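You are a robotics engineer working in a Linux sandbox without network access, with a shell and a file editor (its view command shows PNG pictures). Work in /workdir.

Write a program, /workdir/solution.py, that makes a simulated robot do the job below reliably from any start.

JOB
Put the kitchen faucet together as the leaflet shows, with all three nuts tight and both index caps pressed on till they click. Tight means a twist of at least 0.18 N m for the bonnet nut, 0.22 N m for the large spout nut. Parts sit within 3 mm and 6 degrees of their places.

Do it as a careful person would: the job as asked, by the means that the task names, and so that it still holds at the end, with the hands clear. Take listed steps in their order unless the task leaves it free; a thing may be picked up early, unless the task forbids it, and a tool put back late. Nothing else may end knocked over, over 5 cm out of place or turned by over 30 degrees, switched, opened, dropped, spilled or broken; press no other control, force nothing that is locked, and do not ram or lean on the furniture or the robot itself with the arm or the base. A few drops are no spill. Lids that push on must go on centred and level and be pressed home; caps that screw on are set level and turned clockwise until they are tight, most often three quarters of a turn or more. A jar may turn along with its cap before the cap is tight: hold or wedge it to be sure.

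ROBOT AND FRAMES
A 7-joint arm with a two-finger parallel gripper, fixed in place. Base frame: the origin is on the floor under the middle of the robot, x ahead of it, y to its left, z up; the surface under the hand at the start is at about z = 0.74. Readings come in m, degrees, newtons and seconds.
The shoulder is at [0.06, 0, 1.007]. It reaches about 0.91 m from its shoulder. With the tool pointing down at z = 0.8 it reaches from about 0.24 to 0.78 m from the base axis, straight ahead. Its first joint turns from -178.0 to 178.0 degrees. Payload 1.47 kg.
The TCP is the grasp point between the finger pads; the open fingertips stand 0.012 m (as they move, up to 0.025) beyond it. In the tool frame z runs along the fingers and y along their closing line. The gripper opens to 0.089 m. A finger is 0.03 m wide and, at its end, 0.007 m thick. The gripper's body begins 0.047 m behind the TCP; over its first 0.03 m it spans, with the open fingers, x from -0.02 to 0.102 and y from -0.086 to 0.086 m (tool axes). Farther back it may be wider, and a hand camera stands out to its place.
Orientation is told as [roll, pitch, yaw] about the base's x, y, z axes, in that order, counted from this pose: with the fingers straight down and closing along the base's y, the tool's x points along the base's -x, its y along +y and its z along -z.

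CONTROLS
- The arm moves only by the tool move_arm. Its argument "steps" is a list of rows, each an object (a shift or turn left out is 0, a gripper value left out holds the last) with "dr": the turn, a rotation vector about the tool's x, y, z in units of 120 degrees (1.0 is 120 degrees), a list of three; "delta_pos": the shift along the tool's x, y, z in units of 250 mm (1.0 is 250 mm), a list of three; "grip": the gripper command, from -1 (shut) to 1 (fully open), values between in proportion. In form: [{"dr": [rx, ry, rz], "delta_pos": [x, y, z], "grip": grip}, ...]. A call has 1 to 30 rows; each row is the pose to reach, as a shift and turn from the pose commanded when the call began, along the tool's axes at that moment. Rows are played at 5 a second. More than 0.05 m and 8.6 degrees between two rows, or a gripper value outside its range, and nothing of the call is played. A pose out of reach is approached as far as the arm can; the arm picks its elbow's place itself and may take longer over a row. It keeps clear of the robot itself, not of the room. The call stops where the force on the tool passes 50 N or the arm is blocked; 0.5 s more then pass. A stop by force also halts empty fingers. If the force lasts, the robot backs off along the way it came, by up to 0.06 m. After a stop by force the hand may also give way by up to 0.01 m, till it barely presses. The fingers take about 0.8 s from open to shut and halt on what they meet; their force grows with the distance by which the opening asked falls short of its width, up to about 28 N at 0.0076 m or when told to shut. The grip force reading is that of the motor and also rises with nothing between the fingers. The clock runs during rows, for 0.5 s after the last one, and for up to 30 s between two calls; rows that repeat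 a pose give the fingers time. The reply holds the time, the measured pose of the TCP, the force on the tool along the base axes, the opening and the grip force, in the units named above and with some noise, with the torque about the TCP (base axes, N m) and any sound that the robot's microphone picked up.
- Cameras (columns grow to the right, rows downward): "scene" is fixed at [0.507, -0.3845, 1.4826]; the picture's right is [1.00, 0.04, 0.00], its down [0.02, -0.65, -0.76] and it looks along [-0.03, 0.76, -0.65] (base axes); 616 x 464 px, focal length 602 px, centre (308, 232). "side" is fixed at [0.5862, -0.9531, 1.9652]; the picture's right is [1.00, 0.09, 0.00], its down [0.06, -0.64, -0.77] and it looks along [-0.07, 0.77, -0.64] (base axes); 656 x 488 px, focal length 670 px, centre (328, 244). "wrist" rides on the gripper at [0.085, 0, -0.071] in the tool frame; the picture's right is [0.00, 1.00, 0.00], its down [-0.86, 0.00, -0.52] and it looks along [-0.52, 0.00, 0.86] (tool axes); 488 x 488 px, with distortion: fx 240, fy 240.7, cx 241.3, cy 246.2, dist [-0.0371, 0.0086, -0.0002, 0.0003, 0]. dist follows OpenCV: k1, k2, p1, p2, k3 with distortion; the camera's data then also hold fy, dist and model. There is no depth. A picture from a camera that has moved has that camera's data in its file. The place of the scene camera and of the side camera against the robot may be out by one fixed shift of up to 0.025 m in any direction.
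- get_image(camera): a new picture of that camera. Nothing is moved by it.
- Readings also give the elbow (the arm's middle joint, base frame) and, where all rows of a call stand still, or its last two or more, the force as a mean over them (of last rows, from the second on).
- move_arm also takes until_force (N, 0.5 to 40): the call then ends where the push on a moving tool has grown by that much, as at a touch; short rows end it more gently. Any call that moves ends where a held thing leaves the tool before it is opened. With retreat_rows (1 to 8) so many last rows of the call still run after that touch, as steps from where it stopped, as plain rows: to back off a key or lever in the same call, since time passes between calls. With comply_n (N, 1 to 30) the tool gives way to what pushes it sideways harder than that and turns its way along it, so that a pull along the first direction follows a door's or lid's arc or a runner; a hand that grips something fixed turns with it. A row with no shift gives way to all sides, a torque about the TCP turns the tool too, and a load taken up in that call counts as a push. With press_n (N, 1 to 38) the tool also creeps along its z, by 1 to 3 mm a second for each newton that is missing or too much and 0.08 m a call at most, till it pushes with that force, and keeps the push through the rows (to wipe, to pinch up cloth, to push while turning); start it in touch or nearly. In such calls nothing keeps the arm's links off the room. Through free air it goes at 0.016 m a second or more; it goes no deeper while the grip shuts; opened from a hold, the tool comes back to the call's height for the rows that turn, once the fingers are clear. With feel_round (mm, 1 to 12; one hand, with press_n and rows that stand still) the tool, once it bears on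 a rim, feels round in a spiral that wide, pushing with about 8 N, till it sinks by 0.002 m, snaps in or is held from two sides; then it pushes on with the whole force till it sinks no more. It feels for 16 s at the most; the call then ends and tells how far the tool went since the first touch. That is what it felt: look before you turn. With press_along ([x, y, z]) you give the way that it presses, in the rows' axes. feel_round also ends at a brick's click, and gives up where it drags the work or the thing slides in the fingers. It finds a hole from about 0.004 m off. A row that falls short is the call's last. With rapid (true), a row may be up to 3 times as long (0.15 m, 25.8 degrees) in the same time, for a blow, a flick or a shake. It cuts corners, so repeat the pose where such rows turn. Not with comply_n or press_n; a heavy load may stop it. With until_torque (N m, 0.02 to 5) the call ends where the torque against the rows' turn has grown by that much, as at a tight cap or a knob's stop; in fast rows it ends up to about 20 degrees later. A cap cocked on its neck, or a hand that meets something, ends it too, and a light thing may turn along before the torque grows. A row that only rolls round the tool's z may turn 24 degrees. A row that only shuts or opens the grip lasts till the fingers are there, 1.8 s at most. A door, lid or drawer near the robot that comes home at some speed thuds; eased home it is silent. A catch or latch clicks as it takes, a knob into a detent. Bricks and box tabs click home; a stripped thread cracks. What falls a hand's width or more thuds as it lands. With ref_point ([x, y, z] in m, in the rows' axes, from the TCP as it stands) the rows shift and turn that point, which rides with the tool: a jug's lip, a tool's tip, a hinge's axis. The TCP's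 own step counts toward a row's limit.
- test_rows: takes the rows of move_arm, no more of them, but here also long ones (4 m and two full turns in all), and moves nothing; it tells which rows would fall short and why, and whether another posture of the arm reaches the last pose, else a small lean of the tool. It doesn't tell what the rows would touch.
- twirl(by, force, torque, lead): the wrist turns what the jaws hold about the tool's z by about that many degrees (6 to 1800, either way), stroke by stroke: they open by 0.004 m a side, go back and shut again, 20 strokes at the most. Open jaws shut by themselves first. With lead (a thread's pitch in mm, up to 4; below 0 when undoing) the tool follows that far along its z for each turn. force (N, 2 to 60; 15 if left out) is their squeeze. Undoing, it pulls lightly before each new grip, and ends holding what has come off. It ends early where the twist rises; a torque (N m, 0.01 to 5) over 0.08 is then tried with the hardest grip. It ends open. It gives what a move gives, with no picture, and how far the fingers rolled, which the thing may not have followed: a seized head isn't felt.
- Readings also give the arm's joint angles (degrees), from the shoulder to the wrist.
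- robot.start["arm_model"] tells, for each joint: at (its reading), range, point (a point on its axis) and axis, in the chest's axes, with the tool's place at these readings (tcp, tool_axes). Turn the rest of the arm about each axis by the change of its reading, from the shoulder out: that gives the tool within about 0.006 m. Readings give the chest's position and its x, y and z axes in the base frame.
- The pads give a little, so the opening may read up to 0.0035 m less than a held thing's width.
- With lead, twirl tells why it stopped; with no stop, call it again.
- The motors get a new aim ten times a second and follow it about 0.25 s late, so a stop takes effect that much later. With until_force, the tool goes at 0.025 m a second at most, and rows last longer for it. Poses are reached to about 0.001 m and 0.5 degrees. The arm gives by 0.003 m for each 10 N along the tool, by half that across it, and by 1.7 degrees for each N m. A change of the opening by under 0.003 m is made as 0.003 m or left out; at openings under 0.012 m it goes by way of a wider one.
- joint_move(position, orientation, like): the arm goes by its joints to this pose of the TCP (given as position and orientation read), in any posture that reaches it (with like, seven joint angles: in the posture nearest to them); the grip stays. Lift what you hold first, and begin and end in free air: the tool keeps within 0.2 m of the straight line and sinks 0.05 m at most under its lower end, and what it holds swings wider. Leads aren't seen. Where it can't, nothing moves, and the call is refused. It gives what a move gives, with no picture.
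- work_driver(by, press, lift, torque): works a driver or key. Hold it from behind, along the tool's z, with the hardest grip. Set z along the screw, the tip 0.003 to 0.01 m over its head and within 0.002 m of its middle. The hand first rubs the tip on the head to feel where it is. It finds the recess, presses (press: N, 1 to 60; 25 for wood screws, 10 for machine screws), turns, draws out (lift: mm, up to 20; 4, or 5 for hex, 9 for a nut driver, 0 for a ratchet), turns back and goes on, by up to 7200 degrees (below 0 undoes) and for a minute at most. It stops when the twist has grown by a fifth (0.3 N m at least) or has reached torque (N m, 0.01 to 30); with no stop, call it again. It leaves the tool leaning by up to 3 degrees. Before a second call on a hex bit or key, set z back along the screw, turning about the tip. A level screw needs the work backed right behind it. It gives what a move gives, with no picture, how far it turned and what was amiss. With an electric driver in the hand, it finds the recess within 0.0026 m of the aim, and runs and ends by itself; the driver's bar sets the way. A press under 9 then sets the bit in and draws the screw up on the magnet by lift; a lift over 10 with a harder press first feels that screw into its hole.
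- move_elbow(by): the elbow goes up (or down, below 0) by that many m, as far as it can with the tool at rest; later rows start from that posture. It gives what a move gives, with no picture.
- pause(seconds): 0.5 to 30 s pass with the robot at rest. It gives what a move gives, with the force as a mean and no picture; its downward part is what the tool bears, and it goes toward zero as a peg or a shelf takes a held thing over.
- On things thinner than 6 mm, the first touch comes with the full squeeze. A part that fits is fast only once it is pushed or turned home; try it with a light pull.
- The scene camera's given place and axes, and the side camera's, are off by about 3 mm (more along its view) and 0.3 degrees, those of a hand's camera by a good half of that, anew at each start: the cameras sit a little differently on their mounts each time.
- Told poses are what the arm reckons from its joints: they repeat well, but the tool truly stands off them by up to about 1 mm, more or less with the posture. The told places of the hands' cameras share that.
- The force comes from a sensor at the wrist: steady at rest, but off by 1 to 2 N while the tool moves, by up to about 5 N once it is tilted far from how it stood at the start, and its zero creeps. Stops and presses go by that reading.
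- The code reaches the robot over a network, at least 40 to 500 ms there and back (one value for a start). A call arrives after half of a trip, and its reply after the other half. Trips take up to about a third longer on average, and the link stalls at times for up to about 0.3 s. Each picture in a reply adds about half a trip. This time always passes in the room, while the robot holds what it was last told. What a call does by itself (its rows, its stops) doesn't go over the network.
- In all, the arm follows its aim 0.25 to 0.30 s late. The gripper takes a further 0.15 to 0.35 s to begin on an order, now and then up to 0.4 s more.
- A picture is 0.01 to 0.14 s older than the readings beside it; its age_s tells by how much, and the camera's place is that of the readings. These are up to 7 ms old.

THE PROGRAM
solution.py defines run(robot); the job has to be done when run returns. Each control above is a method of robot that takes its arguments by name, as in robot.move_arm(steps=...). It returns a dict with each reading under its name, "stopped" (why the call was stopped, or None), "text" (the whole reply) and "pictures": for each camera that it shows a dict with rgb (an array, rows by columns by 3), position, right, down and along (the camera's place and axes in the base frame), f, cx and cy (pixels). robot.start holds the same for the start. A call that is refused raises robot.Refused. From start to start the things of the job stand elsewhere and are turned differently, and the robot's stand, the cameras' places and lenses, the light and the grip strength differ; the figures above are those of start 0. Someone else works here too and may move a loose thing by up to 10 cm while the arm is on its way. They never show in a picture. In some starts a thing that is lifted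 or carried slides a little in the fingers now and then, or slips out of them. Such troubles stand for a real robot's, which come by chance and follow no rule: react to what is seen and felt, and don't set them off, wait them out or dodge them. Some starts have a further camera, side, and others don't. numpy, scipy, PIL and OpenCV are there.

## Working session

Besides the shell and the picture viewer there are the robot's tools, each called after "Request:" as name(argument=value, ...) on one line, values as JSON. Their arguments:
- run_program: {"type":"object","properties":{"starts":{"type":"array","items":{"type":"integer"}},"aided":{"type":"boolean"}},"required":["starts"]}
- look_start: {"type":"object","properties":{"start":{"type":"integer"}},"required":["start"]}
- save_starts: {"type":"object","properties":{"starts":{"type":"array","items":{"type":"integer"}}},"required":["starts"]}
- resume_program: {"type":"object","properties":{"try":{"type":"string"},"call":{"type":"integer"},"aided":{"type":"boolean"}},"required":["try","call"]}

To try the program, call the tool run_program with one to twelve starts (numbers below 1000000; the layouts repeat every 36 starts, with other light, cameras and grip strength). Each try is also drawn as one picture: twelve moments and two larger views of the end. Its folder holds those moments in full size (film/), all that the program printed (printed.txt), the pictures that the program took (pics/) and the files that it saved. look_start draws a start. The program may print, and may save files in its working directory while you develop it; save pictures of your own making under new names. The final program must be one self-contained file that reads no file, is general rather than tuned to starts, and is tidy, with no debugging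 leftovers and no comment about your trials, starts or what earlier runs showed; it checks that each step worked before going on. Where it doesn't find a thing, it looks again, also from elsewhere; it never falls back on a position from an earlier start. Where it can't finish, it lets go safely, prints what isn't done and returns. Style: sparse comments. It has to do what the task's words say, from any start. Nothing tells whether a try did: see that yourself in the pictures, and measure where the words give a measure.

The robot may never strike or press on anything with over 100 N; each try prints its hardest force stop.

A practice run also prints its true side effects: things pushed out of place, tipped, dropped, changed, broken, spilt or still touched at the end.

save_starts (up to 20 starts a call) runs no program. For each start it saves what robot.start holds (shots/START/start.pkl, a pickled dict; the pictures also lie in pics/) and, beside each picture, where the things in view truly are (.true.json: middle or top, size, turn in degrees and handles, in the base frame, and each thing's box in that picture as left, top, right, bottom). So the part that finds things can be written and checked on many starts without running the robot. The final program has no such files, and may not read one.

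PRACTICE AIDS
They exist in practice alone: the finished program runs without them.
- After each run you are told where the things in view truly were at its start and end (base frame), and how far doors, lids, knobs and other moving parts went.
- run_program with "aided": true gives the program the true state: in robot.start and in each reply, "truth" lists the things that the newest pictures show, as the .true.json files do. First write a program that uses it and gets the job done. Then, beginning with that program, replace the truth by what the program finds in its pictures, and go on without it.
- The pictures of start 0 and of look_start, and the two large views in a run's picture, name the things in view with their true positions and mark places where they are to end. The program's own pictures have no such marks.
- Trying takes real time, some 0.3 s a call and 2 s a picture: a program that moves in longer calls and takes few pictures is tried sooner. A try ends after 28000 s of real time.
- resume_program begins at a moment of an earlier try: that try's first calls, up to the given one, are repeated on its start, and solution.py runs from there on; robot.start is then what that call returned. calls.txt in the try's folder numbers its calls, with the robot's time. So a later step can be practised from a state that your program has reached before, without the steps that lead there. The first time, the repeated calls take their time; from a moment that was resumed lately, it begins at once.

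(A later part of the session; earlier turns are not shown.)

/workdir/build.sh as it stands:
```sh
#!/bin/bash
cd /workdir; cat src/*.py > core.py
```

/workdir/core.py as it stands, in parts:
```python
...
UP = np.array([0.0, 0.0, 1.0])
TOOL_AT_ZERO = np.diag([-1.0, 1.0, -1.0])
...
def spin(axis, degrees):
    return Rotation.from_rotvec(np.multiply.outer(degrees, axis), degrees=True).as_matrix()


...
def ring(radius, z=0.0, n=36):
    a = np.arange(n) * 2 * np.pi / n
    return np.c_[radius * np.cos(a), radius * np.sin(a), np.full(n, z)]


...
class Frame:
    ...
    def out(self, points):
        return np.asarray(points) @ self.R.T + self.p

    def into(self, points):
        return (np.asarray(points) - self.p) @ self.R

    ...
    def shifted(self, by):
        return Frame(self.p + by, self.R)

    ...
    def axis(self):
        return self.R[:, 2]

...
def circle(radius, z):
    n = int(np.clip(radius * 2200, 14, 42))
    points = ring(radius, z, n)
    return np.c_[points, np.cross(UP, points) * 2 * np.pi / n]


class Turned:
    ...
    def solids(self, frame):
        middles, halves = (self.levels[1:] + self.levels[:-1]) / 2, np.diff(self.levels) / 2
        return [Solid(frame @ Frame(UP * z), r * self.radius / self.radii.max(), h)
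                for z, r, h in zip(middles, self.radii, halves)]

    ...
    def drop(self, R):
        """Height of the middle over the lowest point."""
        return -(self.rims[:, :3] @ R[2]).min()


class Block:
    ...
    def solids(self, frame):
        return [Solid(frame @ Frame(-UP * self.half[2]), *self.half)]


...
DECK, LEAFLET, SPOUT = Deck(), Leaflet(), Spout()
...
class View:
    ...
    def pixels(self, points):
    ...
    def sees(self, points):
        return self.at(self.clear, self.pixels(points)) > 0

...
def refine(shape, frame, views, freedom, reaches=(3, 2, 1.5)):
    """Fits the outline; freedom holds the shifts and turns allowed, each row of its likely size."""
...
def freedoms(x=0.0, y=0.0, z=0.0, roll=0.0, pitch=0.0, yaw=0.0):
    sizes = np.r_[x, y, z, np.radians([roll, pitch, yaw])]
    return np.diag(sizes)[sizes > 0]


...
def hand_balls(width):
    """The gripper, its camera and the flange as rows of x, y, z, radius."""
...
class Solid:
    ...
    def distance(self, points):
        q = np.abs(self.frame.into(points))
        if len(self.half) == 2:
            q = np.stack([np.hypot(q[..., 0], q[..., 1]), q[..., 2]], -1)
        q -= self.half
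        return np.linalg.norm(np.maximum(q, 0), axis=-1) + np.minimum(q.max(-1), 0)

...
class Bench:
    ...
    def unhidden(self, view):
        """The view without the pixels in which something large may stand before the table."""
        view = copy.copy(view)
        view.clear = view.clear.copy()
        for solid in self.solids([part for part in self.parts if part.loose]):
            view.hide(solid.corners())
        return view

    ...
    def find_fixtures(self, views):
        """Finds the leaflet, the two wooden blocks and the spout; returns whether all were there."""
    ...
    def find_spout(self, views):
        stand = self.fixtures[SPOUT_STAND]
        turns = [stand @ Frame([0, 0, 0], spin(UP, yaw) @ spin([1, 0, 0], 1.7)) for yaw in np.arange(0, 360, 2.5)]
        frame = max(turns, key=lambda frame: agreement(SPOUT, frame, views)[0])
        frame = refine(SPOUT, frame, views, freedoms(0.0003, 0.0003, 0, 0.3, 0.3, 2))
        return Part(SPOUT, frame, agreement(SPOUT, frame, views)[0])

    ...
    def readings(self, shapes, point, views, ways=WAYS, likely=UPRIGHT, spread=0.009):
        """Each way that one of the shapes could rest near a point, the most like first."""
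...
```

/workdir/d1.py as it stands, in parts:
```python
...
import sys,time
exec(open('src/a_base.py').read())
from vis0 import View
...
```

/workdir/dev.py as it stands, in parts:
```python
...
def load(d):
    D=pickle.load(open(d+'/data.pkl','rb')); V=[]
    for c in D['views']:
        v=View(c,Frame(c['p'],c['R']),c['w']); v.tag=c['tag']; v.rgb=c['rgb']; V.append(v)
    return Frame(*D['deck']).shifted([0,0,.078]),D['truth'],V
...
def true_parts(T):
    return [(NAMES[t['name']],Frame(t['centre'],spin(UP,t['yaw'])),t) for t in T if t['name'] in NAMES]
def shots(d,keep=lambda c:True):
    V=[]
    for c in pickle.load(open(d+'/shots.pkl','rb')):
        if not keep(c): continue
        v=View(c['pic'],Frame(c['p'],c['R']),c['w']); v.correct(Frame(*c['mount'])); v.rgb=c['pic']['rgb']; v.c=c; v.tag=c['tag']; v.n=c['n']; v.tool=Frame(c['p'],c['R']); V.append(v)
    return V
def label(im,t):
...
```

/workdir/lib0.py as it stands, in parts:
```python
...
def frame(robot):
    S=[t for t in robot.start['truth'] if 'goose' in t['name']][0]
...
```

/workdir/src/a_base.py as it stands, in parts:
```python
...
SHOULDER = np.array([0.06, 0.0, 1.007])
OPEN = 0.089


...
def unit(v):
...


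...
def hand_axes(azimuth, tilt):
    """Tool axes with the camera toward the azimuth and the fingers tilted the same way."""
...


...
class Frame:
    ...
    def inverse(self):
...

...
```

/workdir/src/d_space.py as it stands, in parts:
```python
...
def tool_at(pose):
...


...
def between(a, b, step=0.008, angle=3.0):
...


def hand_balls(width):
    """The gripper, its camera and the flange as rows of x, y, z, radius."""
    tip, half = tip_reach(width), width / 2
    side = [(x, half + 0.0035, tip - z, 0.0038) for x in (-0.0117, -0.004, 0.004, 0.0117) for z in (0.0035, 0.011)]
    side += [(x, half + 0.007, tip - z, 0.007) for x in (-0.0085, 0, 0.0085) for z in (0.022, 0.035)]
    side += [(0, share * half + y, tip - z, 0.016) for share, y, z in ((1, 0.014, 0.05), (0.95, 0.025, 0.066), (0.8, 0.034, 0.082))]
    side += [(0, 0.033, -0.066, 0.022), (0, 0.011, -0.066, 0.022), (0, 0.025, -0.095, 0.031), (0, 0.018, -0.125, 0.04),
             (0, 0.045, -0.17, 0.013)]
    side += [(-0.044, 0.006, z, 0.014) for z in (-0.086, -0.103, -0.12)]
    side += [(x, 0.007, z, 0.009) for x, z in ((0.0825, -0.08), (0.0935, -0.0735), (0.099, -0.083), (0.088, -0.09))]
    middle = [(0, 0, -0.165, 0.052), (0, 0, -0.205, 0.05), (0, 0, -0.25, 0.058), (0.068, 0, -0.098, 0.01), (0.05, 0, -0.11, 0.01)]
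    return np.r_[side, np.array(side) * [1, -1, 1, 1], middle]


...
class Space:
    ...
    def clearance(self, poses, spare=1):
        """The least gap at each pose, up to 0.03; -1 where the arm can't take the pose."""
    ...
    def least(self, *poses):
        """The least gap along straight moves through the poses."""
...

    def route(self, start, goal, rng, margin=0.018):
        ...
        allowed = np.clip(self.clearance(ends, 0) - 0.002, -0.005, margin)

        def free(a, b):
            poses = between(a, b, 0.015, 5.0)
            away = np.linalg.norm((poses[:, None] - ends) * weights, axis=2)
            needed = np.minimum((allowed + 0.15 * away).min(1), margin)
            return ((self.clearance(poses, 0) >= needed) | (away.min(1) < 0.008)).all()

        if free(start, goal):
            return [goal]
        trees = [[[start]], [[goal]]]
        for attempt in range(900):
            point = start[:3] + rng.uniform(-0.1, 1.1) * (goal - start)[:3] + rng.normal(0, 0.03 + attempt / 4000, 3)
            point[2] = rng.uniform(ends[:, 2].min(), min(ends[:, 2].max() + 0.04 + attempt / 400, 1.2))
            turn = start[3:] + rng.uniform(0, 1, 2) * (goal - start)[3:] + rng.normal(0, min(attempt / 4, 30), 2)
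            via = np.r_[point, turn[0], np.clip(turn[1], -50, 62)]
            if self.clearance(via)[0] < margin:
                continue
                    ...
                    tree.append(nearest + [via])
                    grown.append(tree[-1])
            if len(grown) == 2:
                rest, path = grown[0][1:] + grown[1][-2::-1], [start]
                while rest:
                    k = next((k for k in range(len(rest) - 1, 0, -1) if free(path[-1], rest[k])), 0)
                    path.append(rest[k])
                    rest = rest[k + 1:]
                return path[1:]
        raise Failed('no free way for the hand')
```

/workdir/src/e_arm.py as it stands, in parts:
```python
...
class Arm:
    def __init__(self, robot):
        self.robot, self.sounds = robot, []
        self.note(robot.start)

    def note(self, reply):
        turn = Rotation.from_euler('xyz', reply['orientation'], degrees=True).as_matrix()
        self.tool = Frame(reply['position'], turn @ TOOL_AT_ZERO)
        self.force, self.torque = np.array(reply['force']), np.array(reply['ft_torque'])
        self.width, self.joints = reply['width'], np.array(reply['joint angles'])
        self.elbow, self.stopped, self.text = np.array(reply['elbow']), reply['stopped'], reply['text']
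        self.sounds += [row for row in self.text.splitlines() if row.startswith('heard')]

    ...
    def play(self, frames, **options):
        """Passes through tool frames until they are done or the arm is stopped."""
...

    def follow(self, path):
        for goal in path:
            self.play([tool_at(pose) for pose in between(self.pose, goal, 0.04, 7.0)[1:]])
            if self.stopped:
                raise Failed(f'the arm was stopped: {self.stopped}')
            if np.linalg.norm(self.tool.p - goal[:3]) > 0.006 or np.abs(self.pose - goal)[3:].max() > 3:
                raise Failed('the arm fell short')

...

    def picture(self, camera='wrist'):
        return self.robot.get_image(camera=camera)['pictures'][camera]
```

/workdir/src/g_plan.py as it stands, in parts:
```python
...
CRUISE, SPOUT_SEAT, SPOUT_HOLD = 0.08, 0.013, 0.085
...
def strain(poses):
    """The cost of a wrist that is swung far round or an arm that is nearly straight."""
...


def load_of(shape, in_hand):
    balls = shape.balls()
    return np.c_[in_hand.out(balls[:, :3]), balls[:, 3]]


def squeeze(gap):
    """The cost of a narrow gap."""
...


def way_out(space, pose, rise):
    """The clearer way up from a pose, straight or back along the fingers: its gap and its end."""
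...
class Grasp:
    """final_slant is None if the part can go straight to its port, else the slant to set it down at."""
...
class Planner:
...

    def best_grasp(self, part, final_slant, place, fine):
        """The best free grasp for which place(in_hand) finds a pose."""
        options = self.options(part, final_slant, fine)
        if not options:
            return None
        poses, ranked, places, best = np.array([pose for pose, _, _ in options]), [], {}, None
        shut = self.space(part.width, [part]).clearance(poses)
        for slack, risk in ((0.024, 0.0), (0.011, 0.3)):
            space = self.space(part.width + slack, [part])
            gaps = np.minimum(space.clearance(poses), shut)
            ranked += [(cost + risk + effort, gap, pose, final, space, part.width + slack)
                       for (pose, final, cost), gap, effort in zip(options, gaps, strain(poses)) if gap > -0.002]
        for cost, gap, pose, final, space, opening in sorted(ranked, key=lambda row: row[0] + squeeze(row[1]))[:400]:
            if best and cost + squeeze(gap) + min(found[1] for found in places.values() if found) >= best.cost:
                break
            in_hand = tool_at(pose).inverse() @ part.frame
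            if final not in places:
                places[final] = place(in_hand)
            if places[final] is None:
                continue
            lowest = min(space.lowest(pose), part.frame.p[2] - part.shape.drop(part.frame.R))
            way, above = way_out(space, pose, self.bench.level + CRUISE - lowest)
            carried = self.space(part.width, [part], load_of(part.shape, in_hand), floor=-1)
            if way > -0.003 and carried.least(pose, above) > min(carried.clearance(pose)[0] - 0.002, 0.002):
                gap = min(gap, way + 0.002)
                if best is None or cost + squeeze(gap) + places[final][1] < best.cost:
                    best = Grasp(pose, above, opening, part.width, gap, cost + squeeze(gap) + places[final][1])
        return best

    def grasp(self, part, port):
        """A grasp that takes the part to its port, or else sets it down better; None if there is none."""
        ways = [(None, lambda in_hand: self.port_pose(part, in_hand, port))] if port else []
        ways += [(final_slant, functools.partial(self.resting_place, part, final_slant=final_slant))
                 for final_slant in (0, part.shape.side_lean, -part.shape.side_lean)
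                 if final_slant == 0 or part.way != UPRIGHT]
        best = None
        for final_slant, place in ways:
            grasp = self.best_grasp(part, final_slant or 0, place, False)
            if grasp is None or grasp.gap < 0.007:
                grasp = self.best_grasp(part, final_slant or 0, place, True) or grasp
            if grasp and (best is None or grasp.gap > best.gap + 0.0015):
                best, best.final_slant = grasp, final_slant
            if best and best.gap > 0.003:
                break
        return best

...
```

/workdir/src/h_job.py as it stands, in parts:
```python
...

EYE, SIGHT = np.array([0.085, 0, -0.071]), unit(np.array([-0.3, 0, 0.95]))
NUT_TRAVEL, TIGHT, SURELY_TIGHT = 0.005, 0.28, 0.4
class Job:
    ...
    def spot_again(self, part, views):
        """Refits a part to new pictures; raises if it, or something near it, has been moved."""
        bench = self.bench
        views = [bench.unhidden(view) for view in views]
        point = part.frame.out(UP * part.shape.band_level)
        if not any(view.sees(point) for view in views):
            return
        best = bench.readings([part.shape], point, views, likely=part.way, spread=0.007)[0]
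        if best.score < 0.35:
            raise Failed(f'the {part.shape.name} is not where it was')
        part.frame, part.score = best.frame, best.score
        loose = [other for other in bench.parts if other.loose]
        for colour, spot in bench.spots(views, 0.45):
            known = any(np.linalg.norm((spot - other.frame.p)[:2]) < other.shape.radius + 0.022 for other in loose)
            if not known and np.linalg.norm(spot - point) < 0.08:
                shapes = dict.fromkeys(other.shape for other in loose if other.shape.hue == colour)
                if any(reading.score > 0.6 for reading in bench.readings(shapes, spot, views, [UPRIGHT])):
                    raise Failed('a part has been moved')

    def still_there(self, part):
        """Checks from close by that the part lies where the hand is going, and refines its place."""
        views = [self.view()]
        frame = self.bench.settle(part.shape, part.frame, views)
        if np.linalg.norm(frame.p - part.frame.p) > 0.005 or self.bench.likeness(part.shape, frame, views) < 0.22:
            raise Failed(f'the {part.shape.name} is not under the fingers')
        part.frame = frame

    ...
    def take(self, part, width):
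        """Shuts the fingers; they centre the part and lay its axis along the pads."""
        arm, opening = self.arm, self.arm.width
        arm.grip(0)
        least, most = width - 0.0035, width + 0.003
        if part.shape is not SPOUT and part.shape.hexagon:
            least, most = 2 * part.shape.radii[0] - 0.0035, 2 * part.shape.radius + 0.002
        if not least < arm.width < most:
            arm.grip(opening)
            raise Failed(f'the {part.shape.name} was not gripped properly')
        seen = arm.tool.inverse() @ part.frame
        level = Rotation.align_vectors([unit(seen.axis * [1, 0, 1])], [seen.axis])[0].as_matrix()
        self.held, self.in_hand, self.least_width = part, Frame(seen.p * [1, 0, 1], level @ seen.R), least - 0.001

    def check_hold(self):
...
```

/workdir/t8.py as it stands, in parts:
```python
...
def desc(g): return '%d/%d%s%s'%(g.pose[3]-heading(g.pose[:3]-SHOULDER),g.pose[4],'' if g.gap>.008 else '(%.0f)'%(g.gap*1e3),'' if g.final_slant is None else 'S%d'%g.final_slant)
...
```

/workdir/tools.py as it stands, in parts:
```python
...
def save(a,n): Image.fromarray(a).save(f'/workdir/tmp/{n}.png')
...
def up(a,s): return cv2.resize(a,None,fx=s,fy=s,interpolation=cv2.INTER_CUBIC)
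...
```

View /workdir/tmp/a.png

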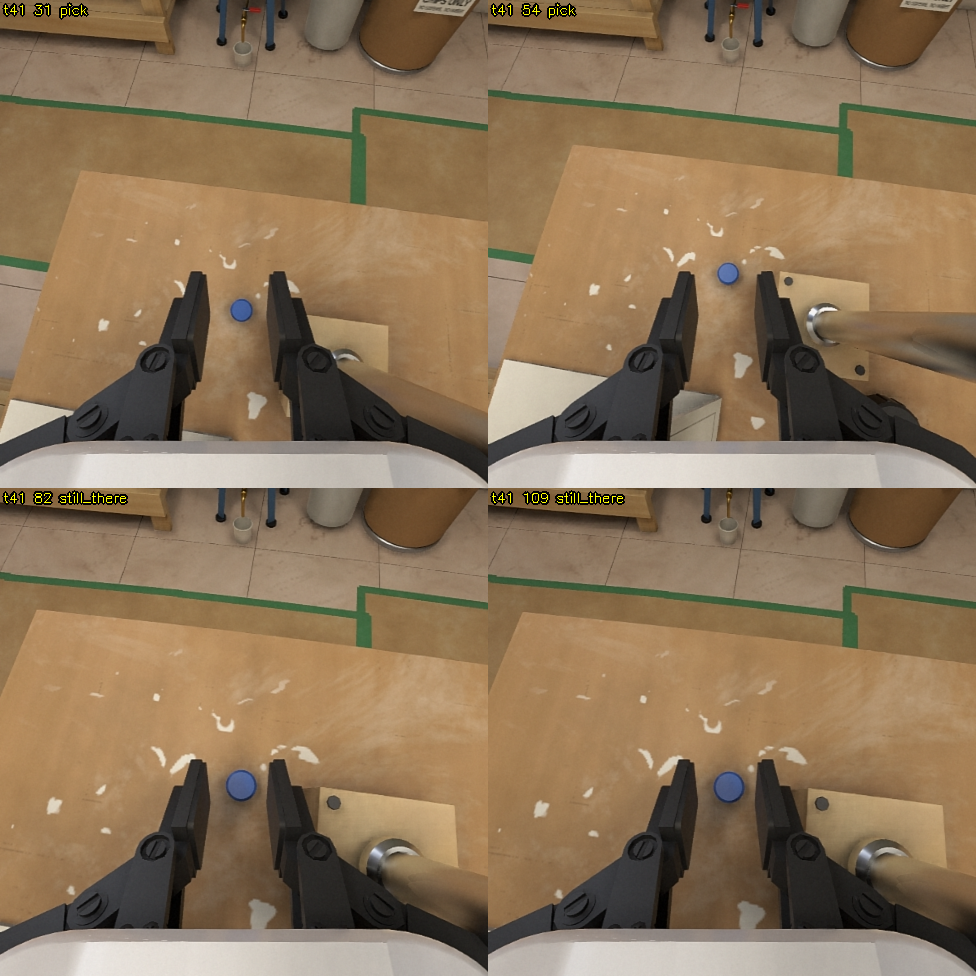

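View /workdir/runs/019_start41/film/01_56s.png

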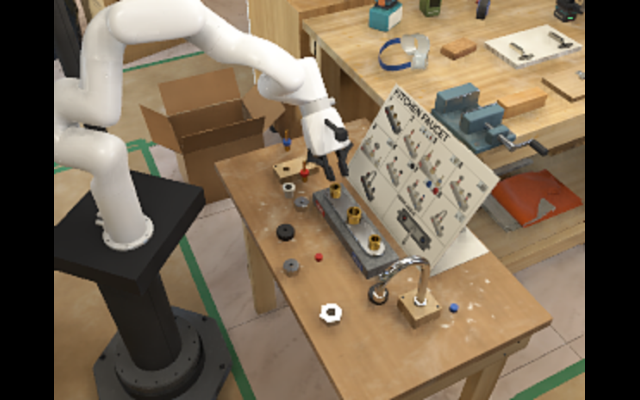

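```bash
cd /workdir && cat > t23.py <<'E'
from dev import *
d='runs/019_start41'
V=shots(d,lambda c:c['n']<30 or c['n'] in(31,82,109))
off=np.median([v.told.p-v.tool.out([.085,0,-.0713]) for v in V],0); print(off)
deck=Frame(*V[-1].c['deck']); W=[v for v in V if v.n<19]; B=Bench(deck,W); B.find_fixtures(W); sp=B.find_spout(W); print(sp.frame.p,sp.frame.yaw,sp.frame.axis,sp.score)
print([t for t in V[3].c['truth'] if 'goose' in t['name']])
f2=refine(SPOUT,sp.frame,W,freedoms(.002,.002,.002,2,2,3)); print(f2.p,f2.axis,f2.yaw)
for p,o in [([0.8898,0.0371,0.8557],[0,45.4,143.4]),([0.8889,0.0377,0.8477],[.5,45.4,143.6]),([0.8831,0.0419,0.7955],[.3,45.2,143]),([0.8826,0.0425,0.7953],[.4,45.1,143.4])]:
    tool=Frame(p+off,Rotation.from_euler('xyz',o,degrees=True).as_matrix()@TOOL_AT_ZERO); b=hand_balls(.03); c=tool.out(b[:,:3])
    D=np.array([s.distance(c)-b[:,3] for s in SPOUT.solids(sp.frame)]); k,j=np.unravel_index(D.argmin(),D.shape); print(D.min(),k,b[j])
    q=tool.into(sp.frame.out(SPOUT.spine)); print(q[np.abs(q[:,0]).argmin()], q[:16:2])
E
python3 t23.py; grep -n "hand_balls" -l *.py; ls tmp pics | head -40
```

```text
[ 0.0005 -0.0016  0.0002]
[0.8202 0.0008 0.7787] -44.19434417594263 [-0.0291 -0.0251  0.9993] 0.6903397116614631
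[{'name': 'gooseneck spout', 'centre': [0.78, -0.04, 0.852], 'size': [0.03, 0.138, 0.218], 'yaw': -45.0, 'tilt': 2, 'foot_top_z': [0.741, 0.963]}]
[0.8202 0.0008 0.779 ] [-0.0327 -0.0275  0.9991] -44.1578294040466
-0.00015965054997411562 1 [ 0.      0.046  -0.0573  0.016 ]
[ 0.0014  0.1812 -0.073 ] [[-0.0744  0.07    0.0232]
 [-0.0633  0.0706  0.0121]
 [-0.0523  0.0711  0.0011]
 [-0.0413  0.0717 -0.01  ]
 [-0.0302  0.0723 -0.0211]
 [-0.0192  0.0729 -0.0321]
 [-0.0081  0.0735 -0.0432]
 [ 0.0029  0.0741 -0.0543]]
0.00199609159388869 1 [ 0.      0.046  -0.0573  0.016 ]
[ 0.0016  0.1831 -0.0711] [[-0.0681  0.0696  0.0188]
 [-0.0571  0.0703  0.0077]
 [-0.046   0.071  -0.0033]
 [-0.035   0.0717 -0.0144]
 [-0.0239  0.0724 -0.0255]
 [-0.0129  0.0731 -0.0365]
 [-0.0019  0.0737 -0.0476]
 [ 0.0092  0.0744 -0.0587]]
0.00354084491947574 0 [ 0.      0.046  -0.0573  0.016 ]
[ 0.0021  0.0717 -0.0401] [[-0.0254  0.0701 -0.0124]
 [-0.0144  0.0707 -0.0235]
 [-0.0034  0.0714 -0.0346]
 [ 0.0076  0.072  -0.0457]
 [ 0.0186  0.0727 -0.0568]
 [ 0.0296  0.0733 -0.0679]
 [ 0.0406  0.074  -0.079 ]
 [ 0.0516  0.0746 -0.0901]]
0.0037320361414120984 0 [ 0.      0.046  -0.0573  0.016 ]
[ 0.0023  0.0718 -0.04  ] [[-0.0251  0.0701 -0.0122]
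 [-0.0141  0.0708 -0.0233]
 [-0.0032  0.0714 -0.0344]
 [ 0.0078  0.0721 -0.0455]
 [ 0.0188  0.0728 -0.0567]
 [ 0.0298  0.0734 -0.0678]
 [ 0.0408  0.0741 -0.0789]
 [ 0.0517  0.0748 -0.09  ]]
core.py
t23.py
t9.py
pics:

tmp:
a.png
b.png
c.png
knob.pkl
o1
o2
```

```bash
cd /workdir && cat > t24.py <<'E'
from dev import *
V=shots('runs/019_start41',lambda c:c['n'] in(10,11,82) or 'still' in c['tag'] and c['n']<300)
ims=[]
seen=[]
for v in V:
    w=v.c['w']
    if any(abs(w-s)<.01 for s in seen): continue
    seen.append(w); im=up(v.rgb[250:470],2).copy(); im=(255*(im/255.)**.5).astype('u1')
    a=np.arcsin((w/2-.009)/.055); off=v.told.p-v.tool.out([.085,0,-.0713]); tool=v.tool.shifted(off)
    for s in(1,-1):
      for r,da,rad,col in((.055,0,.008,(0,255,0)),(.045,27,.009,(255,0,0)),(0,0,.009,(0,0,255))):
        y,z=.035+r*np.sin(a+np.radians(da)),-.091+r*np.cos(a+np.radians(da))
        for x in(.008,):
            c=ring(rad)[:,[2,0,1]]+[x,s*y,z]
            for u in v.pixels(tool.out(c)): cv2.circle(im,(int(u[0]*2),int((u[1]-250)*2)),1,col,-1)
    ims.append(label(im,str(w)))
save(np.concatenate(ims[:3]),'a')
E
python3 t24.py
```

```text
(no output)
```

View /workdir/tmp/a.png

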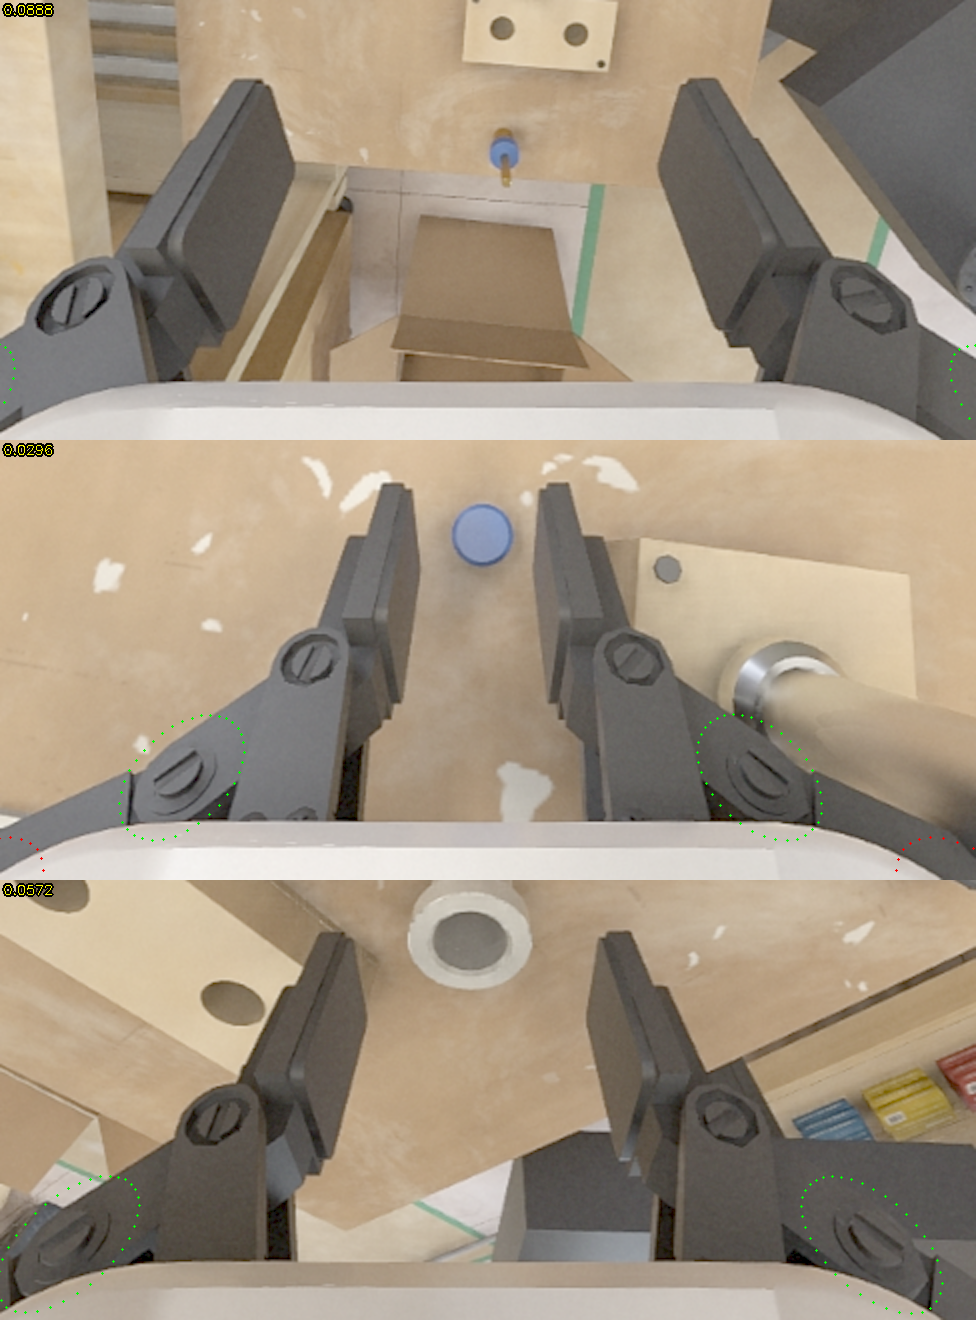

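```bash
cd /workdir && python3 - <<'E'
import re
p='src/d_space.py'; s=open(p).read()
old=s[s.index("    side += [(0, share * half + y"):s.index("    side += [(0, 0.033, -0.066")]
new='''    side += [(0, half + 0.014, tip - 0.048, 0.016), (0, half + 0.026, tip - 0.061, 0.012)]
    swing = np.arcsin((half - 0.009) / 0.055)
    side += [(0, 0.035 + arm * np.sin(swing + bend), -0.091 + arm * np.cos(swing + bend), 0.0105)
             for arm, bend in ((0.048, 0.42), (0.03, 0.6))]
'''
s=s.replace(old,new); open(p,'w').write(s)
E
./build.sh; cat t8.py; ls shots | tr '\n' ' '
```

```text
# offline grasp planning on the true layouts
from dev import *
import tools
def world(i):
    T=tools.truth(i); deck=true_deck(T).shifted([0,0,.078])
    B=Bench.__new__(Bench); L=[t for t in T if 'leaf' in t['name']]
    lx=deck.into(L[0]['centre'])[0] if L else 0
    B.fixtures={DECK:deck,LEAFLET:deck@Frame([lx,.083,-.078]),RACK:deck@Frame([-.28,-.035,-.053]),SPOUT_STAND:deck@Frame([.28,.015,-.04])}
    B.parts=[Part(SPOUT,deck@Frame([.28,.015,-.04],spin([1,0,0],1.8)))]
    for sh,fr,t in true_parts(T):
        if t['tilt']>45: fr=Frame(fr.p,spin(UP,t['yaw'])@spin([0,1,0],81))
        else: fr.p[2]=.74+sh.height/2
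        B.parts.append(Part(sh,fr))
    return B
def desc(g): return '%d/%d%s%s'%(g.pose[3]-heading(g.pose[:3]-SHOULDER),g.pose[4],'' if g.gap>.008 else '(%.0f)'%(g.gap*1e3),'' if g.final_slant is None else 'S%d'%g.final_slant)
if __name__=='__main__':
  for i in eval(sys.argv[1]):
    B=world(i); P=Planner(B); out=[]; t0=time.time()
    for p in B.parts[1:]:
        if P.gets_shut_in(p):
            g=P.grasp(p,None); ih=tool_at(g.pose).inverse()@p.frame; p.frame=tool_at(P.resting_place(p,ih,g.final_slant)[0])@ih; out.append('CLEAR %s %s;'%(p.shape.name,desc(g)))
    for sh,port in STEPS:
        try:
            if sh is SPOUT:
                h=P.spout_hold(B.parts[0],Frame(B.port('middle')+UP*.013,B.deck.R)); q=pose_near(h); out.append('sp %d/%d'%(wrap(q[3]-90),q[4])); continue
            L=[p for p in B.parts if p.shape is sh and p.loose]
            if not L: out.append('?'); continue
            p=min(L,key=lambda part: np.linalg.norm(part.frame.p-B.port(port)))
            g=P.grasp(p,port); out.append(desc(g) if g else 'FAIL[%s %s]'%(sh.name,B.deck.into(p.frame.p)[:2].round(3)))
            f=FITS[sh]; p.port=port; p.frame=P.seated(sh,port).frame
            if sh.hexagon: q=P.over_port(port,.005,f.width+.02,np.arange(30,390,60),lambda t:pad_spot((t,f.hold-.002)),75)
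            else: q=P.over_port(port,f.seat+sh.height,f.probe,range(0,360,15),lambda t:(-.0145*(t>0),0))
            if q[4]: out[-1]+='^%d'%q[4]
        except Failed as e: out.append('FAIL '+str(e))
    print(i,' '.join(out),'%.0fs'%(time.time()-t0),flush=True)
0 1 10 11 12 13 14 15 16 17 18 19 2 20 21 22 23 24 25 26 27 28 29 3 30 31 32 33 34 35 4 5 6 7 8 9 
```

```bash
cd /workdir && export OMP_NUM_THREADS=1 OPENBLAS_NUM_THREADS=1; (python3 t8.py "range(0,18)" > tmp/o1 2>&1 & python3 t8.py "range(18,36)" > tmp/o2 2>&1; wait); cat tmp/o1 tmp/o2 | cut -c1-210
```

```text
0 -4/10 -4/10(8) -1/0 -22/0 -29/0 -39/0 0/0 -3/0 -2/0 4/0 sp -70/59 4s
1 1/0 -1/0 -8/0 9/0 0/0 27/0 0/0 -45/10 -61/0 26/0 sp -80/59 4s
2 -9/20 3/0 55/0 -2/0 -7/20 43/0 -18/0 -1/0 -2/0 0/0 sp -70/59 4s
3 -4/0 -3/0 -6/10 -25/0 4/0 2/0 11/0 54/10 -46/10 -17/0 sp -70/59 4s
4 1/0 -2/0 0/0 -15/0 -22/0 -16/5(4) -2/0 0/0 -3/0 -20/0 sp -70/59 22s
5 CLEAR cold cap -43/49(-1)S0; 2/0 -4/0 -32/0 164/0 29/0 -18/0 -2/0 -25/20 -13/0 4/0 sp -80/59 8s
6 -3/0 -1/0 -4/0 -4/0 -47/30 -37/0 1/0 -10/0 1/0 -1/0 sp -80/59 4s
7 2/0 -3/0 -6/0 -53/0 -29/0 9/10 0/0 68/20 0/0 48/0 sp -80/59 3s
8 CLEAR hot cap 0/10(3)S0; 0/0 -3/0 -1/0 -6/0 11/10 7/0 3/0 -3/0 -4/0 -19/0 sp -70/59 22s
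9 0/0 2/0 0/0 -13/0 -12/0 -99/0(7) 2/0 -35/45 1/0 -3/0 sp -70/59 4s
10 -3/0 0/0 2/0 -26/0 -1/20 -25/0 -11/0 -4/0 23/0 0/0 sp -80/59 4s
11 -3/0 -4/0 8/0 -18/0 136/0 78/10 0/0 -1/0 -3/0 -42/38(-1) sp -70/59 10s
12 1/0 0/0 0/0 80/10 -37/0 -15/0 -1/0 53/0 -15/30 -13/10 sp -70/59 4s
13 -3/0 -4/0 3/0 10/0 27/0 -33/0 3/0 1/0 -1/0 -3/0 sp -70/59 4s
14 0/0 -4/0 12/0 4/0 0/0 -20/0 -3/0 3/0 4/0 18/0 sp -80/59 4s
15 -4/0 -3/0 4/0 -12/10 17/0 41/0 -2/0 -1/10 4/0 34/0 sp -70/59 5s
16 -4/0 -23/0 3/0 45/10 -81/0 7/0 -2/0 0/0 54/0 4/0 sp -80/59 4s
17 2/0 0/10 -20/0 -12/0 24/0 61/0 79/0 47/38 8/5 -30/30 sp -70/59 15s
18 -3/0 1/10^15 2/10 77/0(7) -11/10^22 15/10 -4/0 -82/10^15 0/0 34/38^15 sp -70/59 6s
19 0/0 2/0^8 0/0 16/0 -27/20 -18/0 4/0 -17/20(7) -3/0 19/10^8 sp -70/59 4s
20 -3/0 0/10^15 -2/0 0/0 28/10^15 -6/0 10/0 1/20^8 -23/5(7) 30/10^15 sp -70/59 15s
21 2/0 2/0 -14/0 -21/0 26/0 -25/0 36/0 -21/0 2/0 -31/30 sp -70/59 4s
22 -84/15 -2/10^8 2/0 8/0 25/10^8 53/0 3/0 -67/10^8 -3/0 24/30^8 sp -80/59 19s
23 4/0 -30/30^8 0/0 76/0 70/10 19/0 -23/0 -3/10^8 32/10 2/10^8 sp -70/59 4s
24 3/0 8/0 -2/0 -13/0 46/0 -56/0 -2/0 -4/0 -26/0 7/0 sp -80/59 4s
25 3/0 2/0 -11/0 -54/0 -48/30 -50/0 -1/0 0/0 3/0 3/0 sp -80/59 4s
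26 0/0 4/10^15 9/0 -11/0 -17/10^8 100/0 0/0 -4/10^8 3/0 -2/10^15 sp -70/59 4s
27 0/0 1/0 6/0 -73/0 26/0 -17/0 3/0 -37/10 14/0 -4/10 sp -70/59 14s
28 -3/0 -1/0^8 88/0 -4/0 -36/30 1/0 4/0 10/0 4/0 17/10^8 sp -70/59 4s
29 4/0 -3/0 -3/0 21/0 -29/5 -19/0 4/0 12/0 2/0 -3/0 sp -80/59 7s
30 -1/0 3/0 15/0 -2/0 -13/0 0/0 -29/0 6/0 18/0 5/0(6) sp -70/59 16s
31 0/0 -1/10^15 -2/0 4/0 14/10^15 -42/0 -39/0 0/10^8 65/0 -27/38^15 sp -70/59 5s
32 -2/0 3/0 -4/0 -29/0 19/0(7) -22/0 -33/0 -27/0 -2/0 -34/0 sp 70/59 12s
33 2/0 3/0 -3/0 15/0 -14/0(7) -21/0 -3/0 -4/0 -4/20 26/30 sp -70/59 4s
34 3/0 3/0 -3/0 -25/0 28/0 -18/0(8) -4/0 3/0 0/0 12/10(2) sp -80/59 31s
35 1/0 152/0S81^8 3/10 -13/0 -18/0 -1/0 3/0 0/0 13/10 -25/10^8 sp -70/59 4s
```

```bash
cd /workdir && cat > t25.py <<'E'
from dev import *
for d in sorted(glob.glob('runs/01[89]*')):
    S=pickle.load(open(d+'/shots.pkl','rb'))
    A=np.concatenate([np.c_[c['R'],np.eye(3)] for c in S]); b=np.concatenate([np.array(c['pic']['position'])-c['p'] for c in S])
    x=np.linalg.lstsq(A,b,rcond=None)[0]; r=(b-A@x).reshape(-1,3)
    Rr=Rotation.from_matrix([c['R'].T@np.c_[c['pic']['right'],c['pic']['down'],c['pic']['along']] for c in S]); m=Rr.mean()
    e=Rotation.from_matrix([np.c_[c['pic']['right'],c['pic']['down'],c['pic']['along']]@m.as_matrix().T@c['R'].T for c in S]).as_rotvec(degrees=True)
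    print(d[-7:],(x*1e3).round(2),(r.std(0)*1e3).round(2),m.as_euler('xyz',degrees=True).round(2),e.std(0).round(2))
E
python3 t25.py
```

```text
start37 [ 85.02   0.04 -70.92   1.47   0.54   0.38] [0.3  0.38 0.39] [-31.13   0.03  89.99] [0.06 0.06 0.07]
start40 [ 84.98  -0.   -70.64   0.9    0.54   0.49] [0.29 0.23 0.35] [-31.18   0.02  89.88] [0.05 0.06 0.06]
start41 [ 85.     0.03 -70.72   0.53  -1.56   0.56] [0.26 0.43 0.5 ] [-31.1   -0.06  89.98] [0.06 0.06 0.08]
start44 [ 85.1   -0.03 -70.84   0.81  -1.47   0.52] [0.31 0.3  0.38] [-31.21  -0.01  89.98] [0.06 0.06 0.06]
start47 [ 85.21   0.02 -70.88  -1.35   0.47   0.32] [0.4  0.34 0.42] [-31.13  -0.02  90.01] [0.05 0.05 0.09]
start54 [ 85.09  -0.01 -70.99   0.97   0.73   0.18] [0.32 0.4  0.49] [-31.14  -0.04  89.92] [0.07 0.06 0.07]
start70 [ 85.11  -0.06 -71.16  -0.2   -1.42   0.17] [0.28 0.34 0.42] [-31.13   0.08  89.96] [0.06 0.08 0.08]
start71 [ 85.07   0.08 -70.75  -0.66  -0.81   0.27] [0.26 0.46 0.56] [-31.18  -0.02  90.11] [0.07 0.06 0.07]
start39 [ 85.04   0.02 -70.76  -0.17   1.45   0.53] [0.26 0.29 0.44] [-31.12  -0.01  89.92] [0.05 0.05 0.05]
start41 [ 84.95   0.05 -70.43   0.52  -1.51   0.93] [0.33 0.31 0.45] [-31.11  -0.07  89.97] [0.05 0.06 0.08]
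start42 [ 85.11   0.   -70.89   1.33  -0.29   0.38] [0.29 0.35 0.35] [-31.11   0.01  89.96] [0.05 0.05 0.06]
start43 [ 85.08  -0.02 -70.99  -0.08   1.13   0.07] [0.24 0.28 0.37] [-31.16  -0.03  89.95] [0.05 0.06 0.05]
start45 [ 85.14   0.04 -70.57  -1.19   1.16   0.79] [0.22 0.24 0.25] [-31.19   0.01  89.96] [0.04 0.05 0.05]
start46 [ 85.14   0.05 -70.82  -0.75   1.15   0.42] [0.26 0.35 0.38] [-31.09  -0.03  90.  ] [0.04 0.05 0.04]
start48 [ 85.08   0.06 -70.76  -1.39  -0.56   0.45] [0.29 0.3  0.37] [-31.17   0.04  90.12] [0.05 0.05 0.05]
start49 [ 85.12   0.01 -70.99  -0.32  -1.56   0.3 ] [0.3  0.4  0.35] [-31.13  -0.02  89.99] [0.05 0.05 0.06]
start50 [ 85.08   0.04 -70.66   1.19   0.56   0.62] [0.29 0.43 0.31] [-31.08   0.04  89.94] [0.06 0.05 0.07]
start51 [ 85.09   0.07 -70.67   0.46  -1.3    0.6 ] [0.3  0.32 0.41] [-31.15   0.03  89.92] [0.05 0.06 0.06]
start52 [ 85.11  -0.06 -70.83   1.24   0.63   0.41] [0.26 0.35 0.29] [-31.17  -0.02  90.01] [0.05 0.05 0.06]
start70 [ 85.07   0.07 -71.04  -0.26  -1.31   0.31] [0.26 0.34 0.48] [-31.12   0.07  89.97] [0.07 0.09 0.09]
```

```bash
cd /workdir && cat > t26.py <<'E'
from dev import *
import collections
rng=np.random.default_rng(0); P=collections.defaultdict(list); N=collections.defaultdict(list)
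for d in sys.argv[1:]:
    V=shots(d,lambda c:c['n']<19 or c['tag'].endswith('pick'))
    W=[v for v in V if v.n<19]; V=[v for v in V if v.n>=19]; deck=Frame(*V[0].c['deck']); B=Bench(deck,W); B.find_fixtures(W); B.parts=[B.find_spout(W)]
    for v in V[:16]:
        T=true_parts(v.c['truth']); aim=v.tool.p+v.tool.axis*(v.tool.p[2]-.76)/-v.tool.axis[2]*.5
        L=[x for x in T if x[1].p[2]<.79]
        if not L: continue
        sh,f,t=min(L,key=lambda x:np.linalg.norm((x[1].p-aim)[:2])); u=B.unhidden(v)
        if np.linalg.norm((f.p-aim)[:2])>.06 or not u.sees(f.p): continue
        P[sh.name.split()[-1]].append(B.readings([sh],f.out(UP*sh.band_level),[u],spread=.007)[0].score)
        for k in range(3):
            q=f.p+spin(UP,rng.uniform(0,360))@[rng.uniform(.04,.07),0,0]
            if u.sees(q) and min(np.linalg.norm((x[1].p-q)[:2]) for x in T)>.04 and min(s.distance(q) for s in B.solids())>.02:
                N[sh.name.split()[-1]].append(B.readings([sh],q,[u],spread=.007)[0].score)
for k in P: print(k,np.sort(P[k])[:8].round(2),np.median(P[k]).round(2),'absent',np.sort(N[k])[-8:].round(2),len(N[k]))
E
export OMP_NUM_THREADS=1; python3 t26.py runs/019_start{39,41,42,43,45,46} > tmp/o1 & python3 t26.py runs/019_start{48,49,50,51,52,70} >tmp/o2; wait; cat tmp/o1 tmp/o2
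```

```text
cartridge [0.53 0.55 0.56 0.57 0.59 0.59 0.64 0.66] 0.64 absent [0. 0. 0. 0. 0. 0. 0. 0.] 25
bushing [0.83 0.83 0.86 0.87 0.87 0.88 0.89 1.  ] 0.87 absent [0.   0.   0.   0.   0.   0.01 0.01 0.01] 14
nut [0.42 0.43 0.45 0.48 0.48 0.53 0.53 0.57] 0.6 absent [0.02 0.02 0.04 0.04 0.16 0.18 0.18 0.26] 56
knob [0.46 0.53 0.54 0.56 0.56 0.56 0.59 0.6 ] 0.58 absent [0.   0.   0.01 0.01 0.02 0.04 0.14 0.22] 34
cap [0.68 0.7  0.75 0.76 0.76 0.77 0.78 0.84] 0.84 absent [0. 0. 0. 0. 0. 0. 0. 0.] 32
cartridge [0.49 0.62 0.62 0.64 0.65 0.67 0.67 0.67] 0.67 absent [0.   0.   0.   0.   0.   0.   0.   0.01] 22
bushing [0.81 0.89 0.9  0.9  0.91 0.92] 0.9 absent [0.   0.   0.   0.01 0.01 0.02 0.02 0.06] 17
nut [0.24 0.27 0.29 0.29 0.3  0.3  0.3  0.32] 0.64 absent [0.   0.01 0.01 0.01 0.01 0.11 0.12 0.19] 62
knob [0.5  0.52 0.53 0.56 0.57 0.57 0.59 0.63] 0.56 absent [0.   0.   0.01 0.01 0.02 0.03 0.05 0.1 ] 22
cap [0.63 0.7  0.71 0.75 0.76 0.82 0.85 0.9 ] 0.76 absent [0. 0. 0. 0. 0. 0. 0. 0.] 21
```

```bash
cd /workdir && python3 - <<'E'
def sub(p,old,new):
    s=open(p).read(); assert s.count(old)==1,(p,old,s.count(old)); open(p,'w').write(s.replace(old,new))
sub('src/a_base.py',"OPEN = 0.089\n","EYE = np.array([0.085, 0.0, -0.0713])\nOPEN = 0.089\n")
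sub('src/h_job.py',"EYE, SIGHT = np.array([0.085, 0, -0.071]), unit(np.array([-0.3, 0, 0.95]))","SIGHT = unit(np.array([-0.3, 0, 0.95]))")
sub('src/e_arm.py','''    def __init__(self, robot):
        self.robot, self.sounds = robot, []
''','''    """Tool frames here include the offset between the arm's readings and the hand camera's."""

    def __init__(self, robot):
        self.robot, self.sounds = robot, []
        self.offset, self.offsets = np.zeros(3), []
''')
sub('src/e_arm.py',"self.tool = Frame(reply['position'], turn","self.tool = Frame(reply['position'] + self.offset, turn")
sub('src/e_arm.py','''    def picture(self, camera='wrist'):
        return self.robot.get_image(camera=camera)['pictures'][camera]
''','''    def picture(self):
        picture = self.robot.get_image(camera='wrist')['pictures']['wrist']
        told = self.tool.shifted(-self.offset)
        self.offsets.append(picture['position'] - told.out(EYE))
        self.offset = np.median(self.offsets, axis=0)
        self.tool = told.shifted(self.offset)
        return picture
''')
sub('src/e_arm.py','''    def follow(self, path):
        for goal in path:
            self.play([tool_at(pose) for pose in between(self.pose, goal, 0.04, 7.0)[1:]])''','''    def follow(self, path, pace=1.0):
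        for goal in path:
            self.play([tool_at(pose) for pose in between(self.pose, goal, 0.04 * pace, 7.0)[1:]])''')
sub('src/d_space.py','''                return path[1:]
''','''                return pulled_taut(path)
''')
sub('src/d_space.py','''        if free(start, goal):
''','''        def pulled_taut(path):
            for share, k in itertools.product((0.5, 0.4, 0.3, 0.2, 0.1), range(1, len(path) - 1)):
                for aim in (path[k - 1] + path[k + 1]) / 2, path[k - 1], path[k + 1]:
                    via = path[k] + share * (aim - path[k])
                    if free(path[k - 1], via) and free(via, path[k + 1]):
                        path[k] = via
            return path[1:]

        if free(start, goal):
''')
# off-centre grasps
s=open('src/g_plan.py').read()
a=s.index("    def best_grasp("); b=s.index("    def grasp(self")
s=s[:a]+'''    def openings(self, part, options, fine):
        """The free options, each with its cost, gap, hand pose, tilt at the end and opening, the best first.

        Off centre, one finger first slides the part away from whatever crowds it.
        """
        poses, finals, costs = (np.array(column) for column in zip(*options))
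        costs, found = costs + strain(poses), []
        slides = fine and (part.lying or part.shape.height < 0.03)
        for slack, aside, risk in [(0.024, 0, 0), (0.011, 0, 0.3)] + slides * [(0.011, y, 0.9) for y in (0.008, -0.008, 0.018, -0.018)]:
            opening = min(part.width + slack + 2 * abs(aside), OPEN)
            trials = poses.copy()
            trials[:, :3] += hand_axes(poses[:, 3], poses[:, 4])[:, :, 1] * np.sign(aside) * (opening - part.width - slack) / 2
            gaps = np.minimum(*(self.space(width, [part]).clearance(trials) for width in (opening, part.width)))
            found += [(costs[k] + risk, gaps[k], trials[k], finals[k], opening) for k in np.flatnonzero(gaps > -0.002)]
            best = np.argsort(costs - 400 * gaps)[:900]
            poses, finals, costs = poses[best], finals[best], costs[best]
        return sorted(found, key=lambda row: row[0] + squeeze(row[1]))[:400]

    def best_grasp(self, part, final_slant, place, fine):
        """The best free grasp for which place(in_hand) finds a pose."""
        options, places, best = self.options(part, final_slant, fine), {}, None
        for cost, gap, pose, final, opening in self.openings(part, options, fine) if options else ():
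            if best and cost + squeeze(gap) + min(found[1] for found in places.values() if found) >= best.cost:
                break
            in_hand = gripped(tool_at(pose), part.frame)
            if final not in places:
                places[final] = place(in_hand)
            if places[final] is None:
                continue
            space = self.space(opening, [part])
            lowest = min(space.lowest(pose), part.frame.p[2] - part.shape.drop(part.frame.R))
            way, above = way_out(space, pose, self.bench.level + CRUISE - lowest)
            carried = self.space(part.width, [part], load_of(part.shape, in_hand), floor=-1)
            if way > -0.003 and carried.least(pose, above) > min(carried.clearance(pose)[0] - 0.002, 0.002):
                gap = min(gap, way + 0.002)
                if best is None or cost + squeeze(gap) + places[final][1] < best.cost:
                    best = Grasp(pose, above, opening, part.width, gap, cost + squeeze(gap) + places[final][1])
        return best

'''+s[b:]
s=s.replace('''def load_of(''','''def gripped(tool, frame):
    """A part's frame in the hand, once the fingers have centred it and laid its axis along the pads."""
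    seen = tool.inverse() @ frame
    level = Rotation.align_vectors([unit(seen.axis * [1, 0, 1])], [seen.axis])[0].as_matrix()
    return Frame(seen.p * [1, 0, 1], level @ seen.R)


def load_of(''')
open('src/g_plan.py','w').write(s)
sub('src/h_job.py','''        seen = arm.tool.inverse() @ part.frame
        level = Rotation.align_vectors([unit(seen.axis * [1, 0, 1])], [seen.axis])[0].as_matrix()
        self.held, self.in_hand, self.least_width = part, Frame(seen.p * [1, 0, 1], level @ seen.R), least - 0.001
''','''        self.held, self.in_hand, self.least_width = part, gripped(arm.tool, part.frame), least - 0.001
''')
sub('src/h_job.py','''        """Shuts the fingers; they centre the part and lay its axis along the pads."""\n''','')
sub('src/h_job.py',"best.score < 0.35","best.score < 0.18")
sub('src/h_job.py',"frame, views) < 0.22","frame, views) < 0.14")
sub('t8.py',"ih=tool_at(g.pose).inverse()@p.frame","ih=gripped(tool_at(g.pose),p.frame)")
sub('t8.py',"def desc(g): return '%d/%d%s%s'%(","def desc(g): return 'w%.0f:'%((g.opening-g.closed)*1e3)*int(g.opening-g.closed>.025)+'%d/%d%s%s'%(")
E
./build.sh; export OMP_NUM_THREADS=1 OPENBLAS_NUM_THREADS=1; (python3 t8.py "[4,5,8,9,18,19]" > tmp/o1 2>&1 & python3 t8.py "[11,20,30,32,33,34,35]" > tmp/o2 2>&1; wait); cat tmp/o1 tmp/o2 | cut -c1-210
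```

```text
4 1/0 -2/0 0/0 -15/0 -22/0 w44:-9/5(8) -2/0 0/0 -3/0 -20/0 sp -70/59 22s
5 CLEAR cold cap -43/49(-1)S0; 2/0 -4/0 -32/0 164/0 29/0 -18/0 -2/0 -25/20 -13/0 4/0 sp -80/59 11s
8 CLEAR hot cap 0/10(3)S0; 0/0 -3/0 -1/0 -6/0 11/10 7/0 3/0 -3/0 -4/0 -19/0 sp -70/59 23s
9 0/0 2/0 0/0 -13/0 -12/0 -99/0(7) 2/0 -35/45 1/0 -3/0 sp -70/59 5s
18 -3/0 1/10^15 2/10 77/0(7) -11/10^22 15/10 -4/0 -82/10^15 0/0 34/38^15 sp -70/59 7s
19 0/0 2/0^8 0/0 16/0 -27/20 -18/0 4/0 -17/20(7) -3/0 19/10^8 sp -70/59 4s
11 -3/0 -4/0 8/0 -18/0 136/0 78/10 0/0 -1/0 -3/0 w47:-35/38(4) sp -70/59 8s
20 -3/0 0/10^15 -2/0 0/0 28/10^15 -6/0 10/0 1/20^8 -23/5(7) 30/10^15 sp -70/59 14s
30 -1/0 3/0 15/0 -2/0 -13/0 0/0 -29/0 6/0 18/0 5/0(6) sp -70/59 15s
32 -2/0 3/0 -4/0 -29/0 19/0(7) -22/0 -33/0 -27/0 -2/0 -34/0 sp 70/59 12s
33 2/0 3/0 -3/0 15/0 -14/0(7) -21/0 -3/0 -4/0 -4/20 26/30 sp -70/59 4s
34 3/0 3/0 -3/0 -25/0 28/0 -18/0(8) -4/0 3/0 0/0 12/10(2) sp -80/59 30s
35 1/0 152/0S81^8 3/10 -13/0 -18/0 -1/0 3/0 0/0 13/10 -25/10^8 sp -70/59 4s
```

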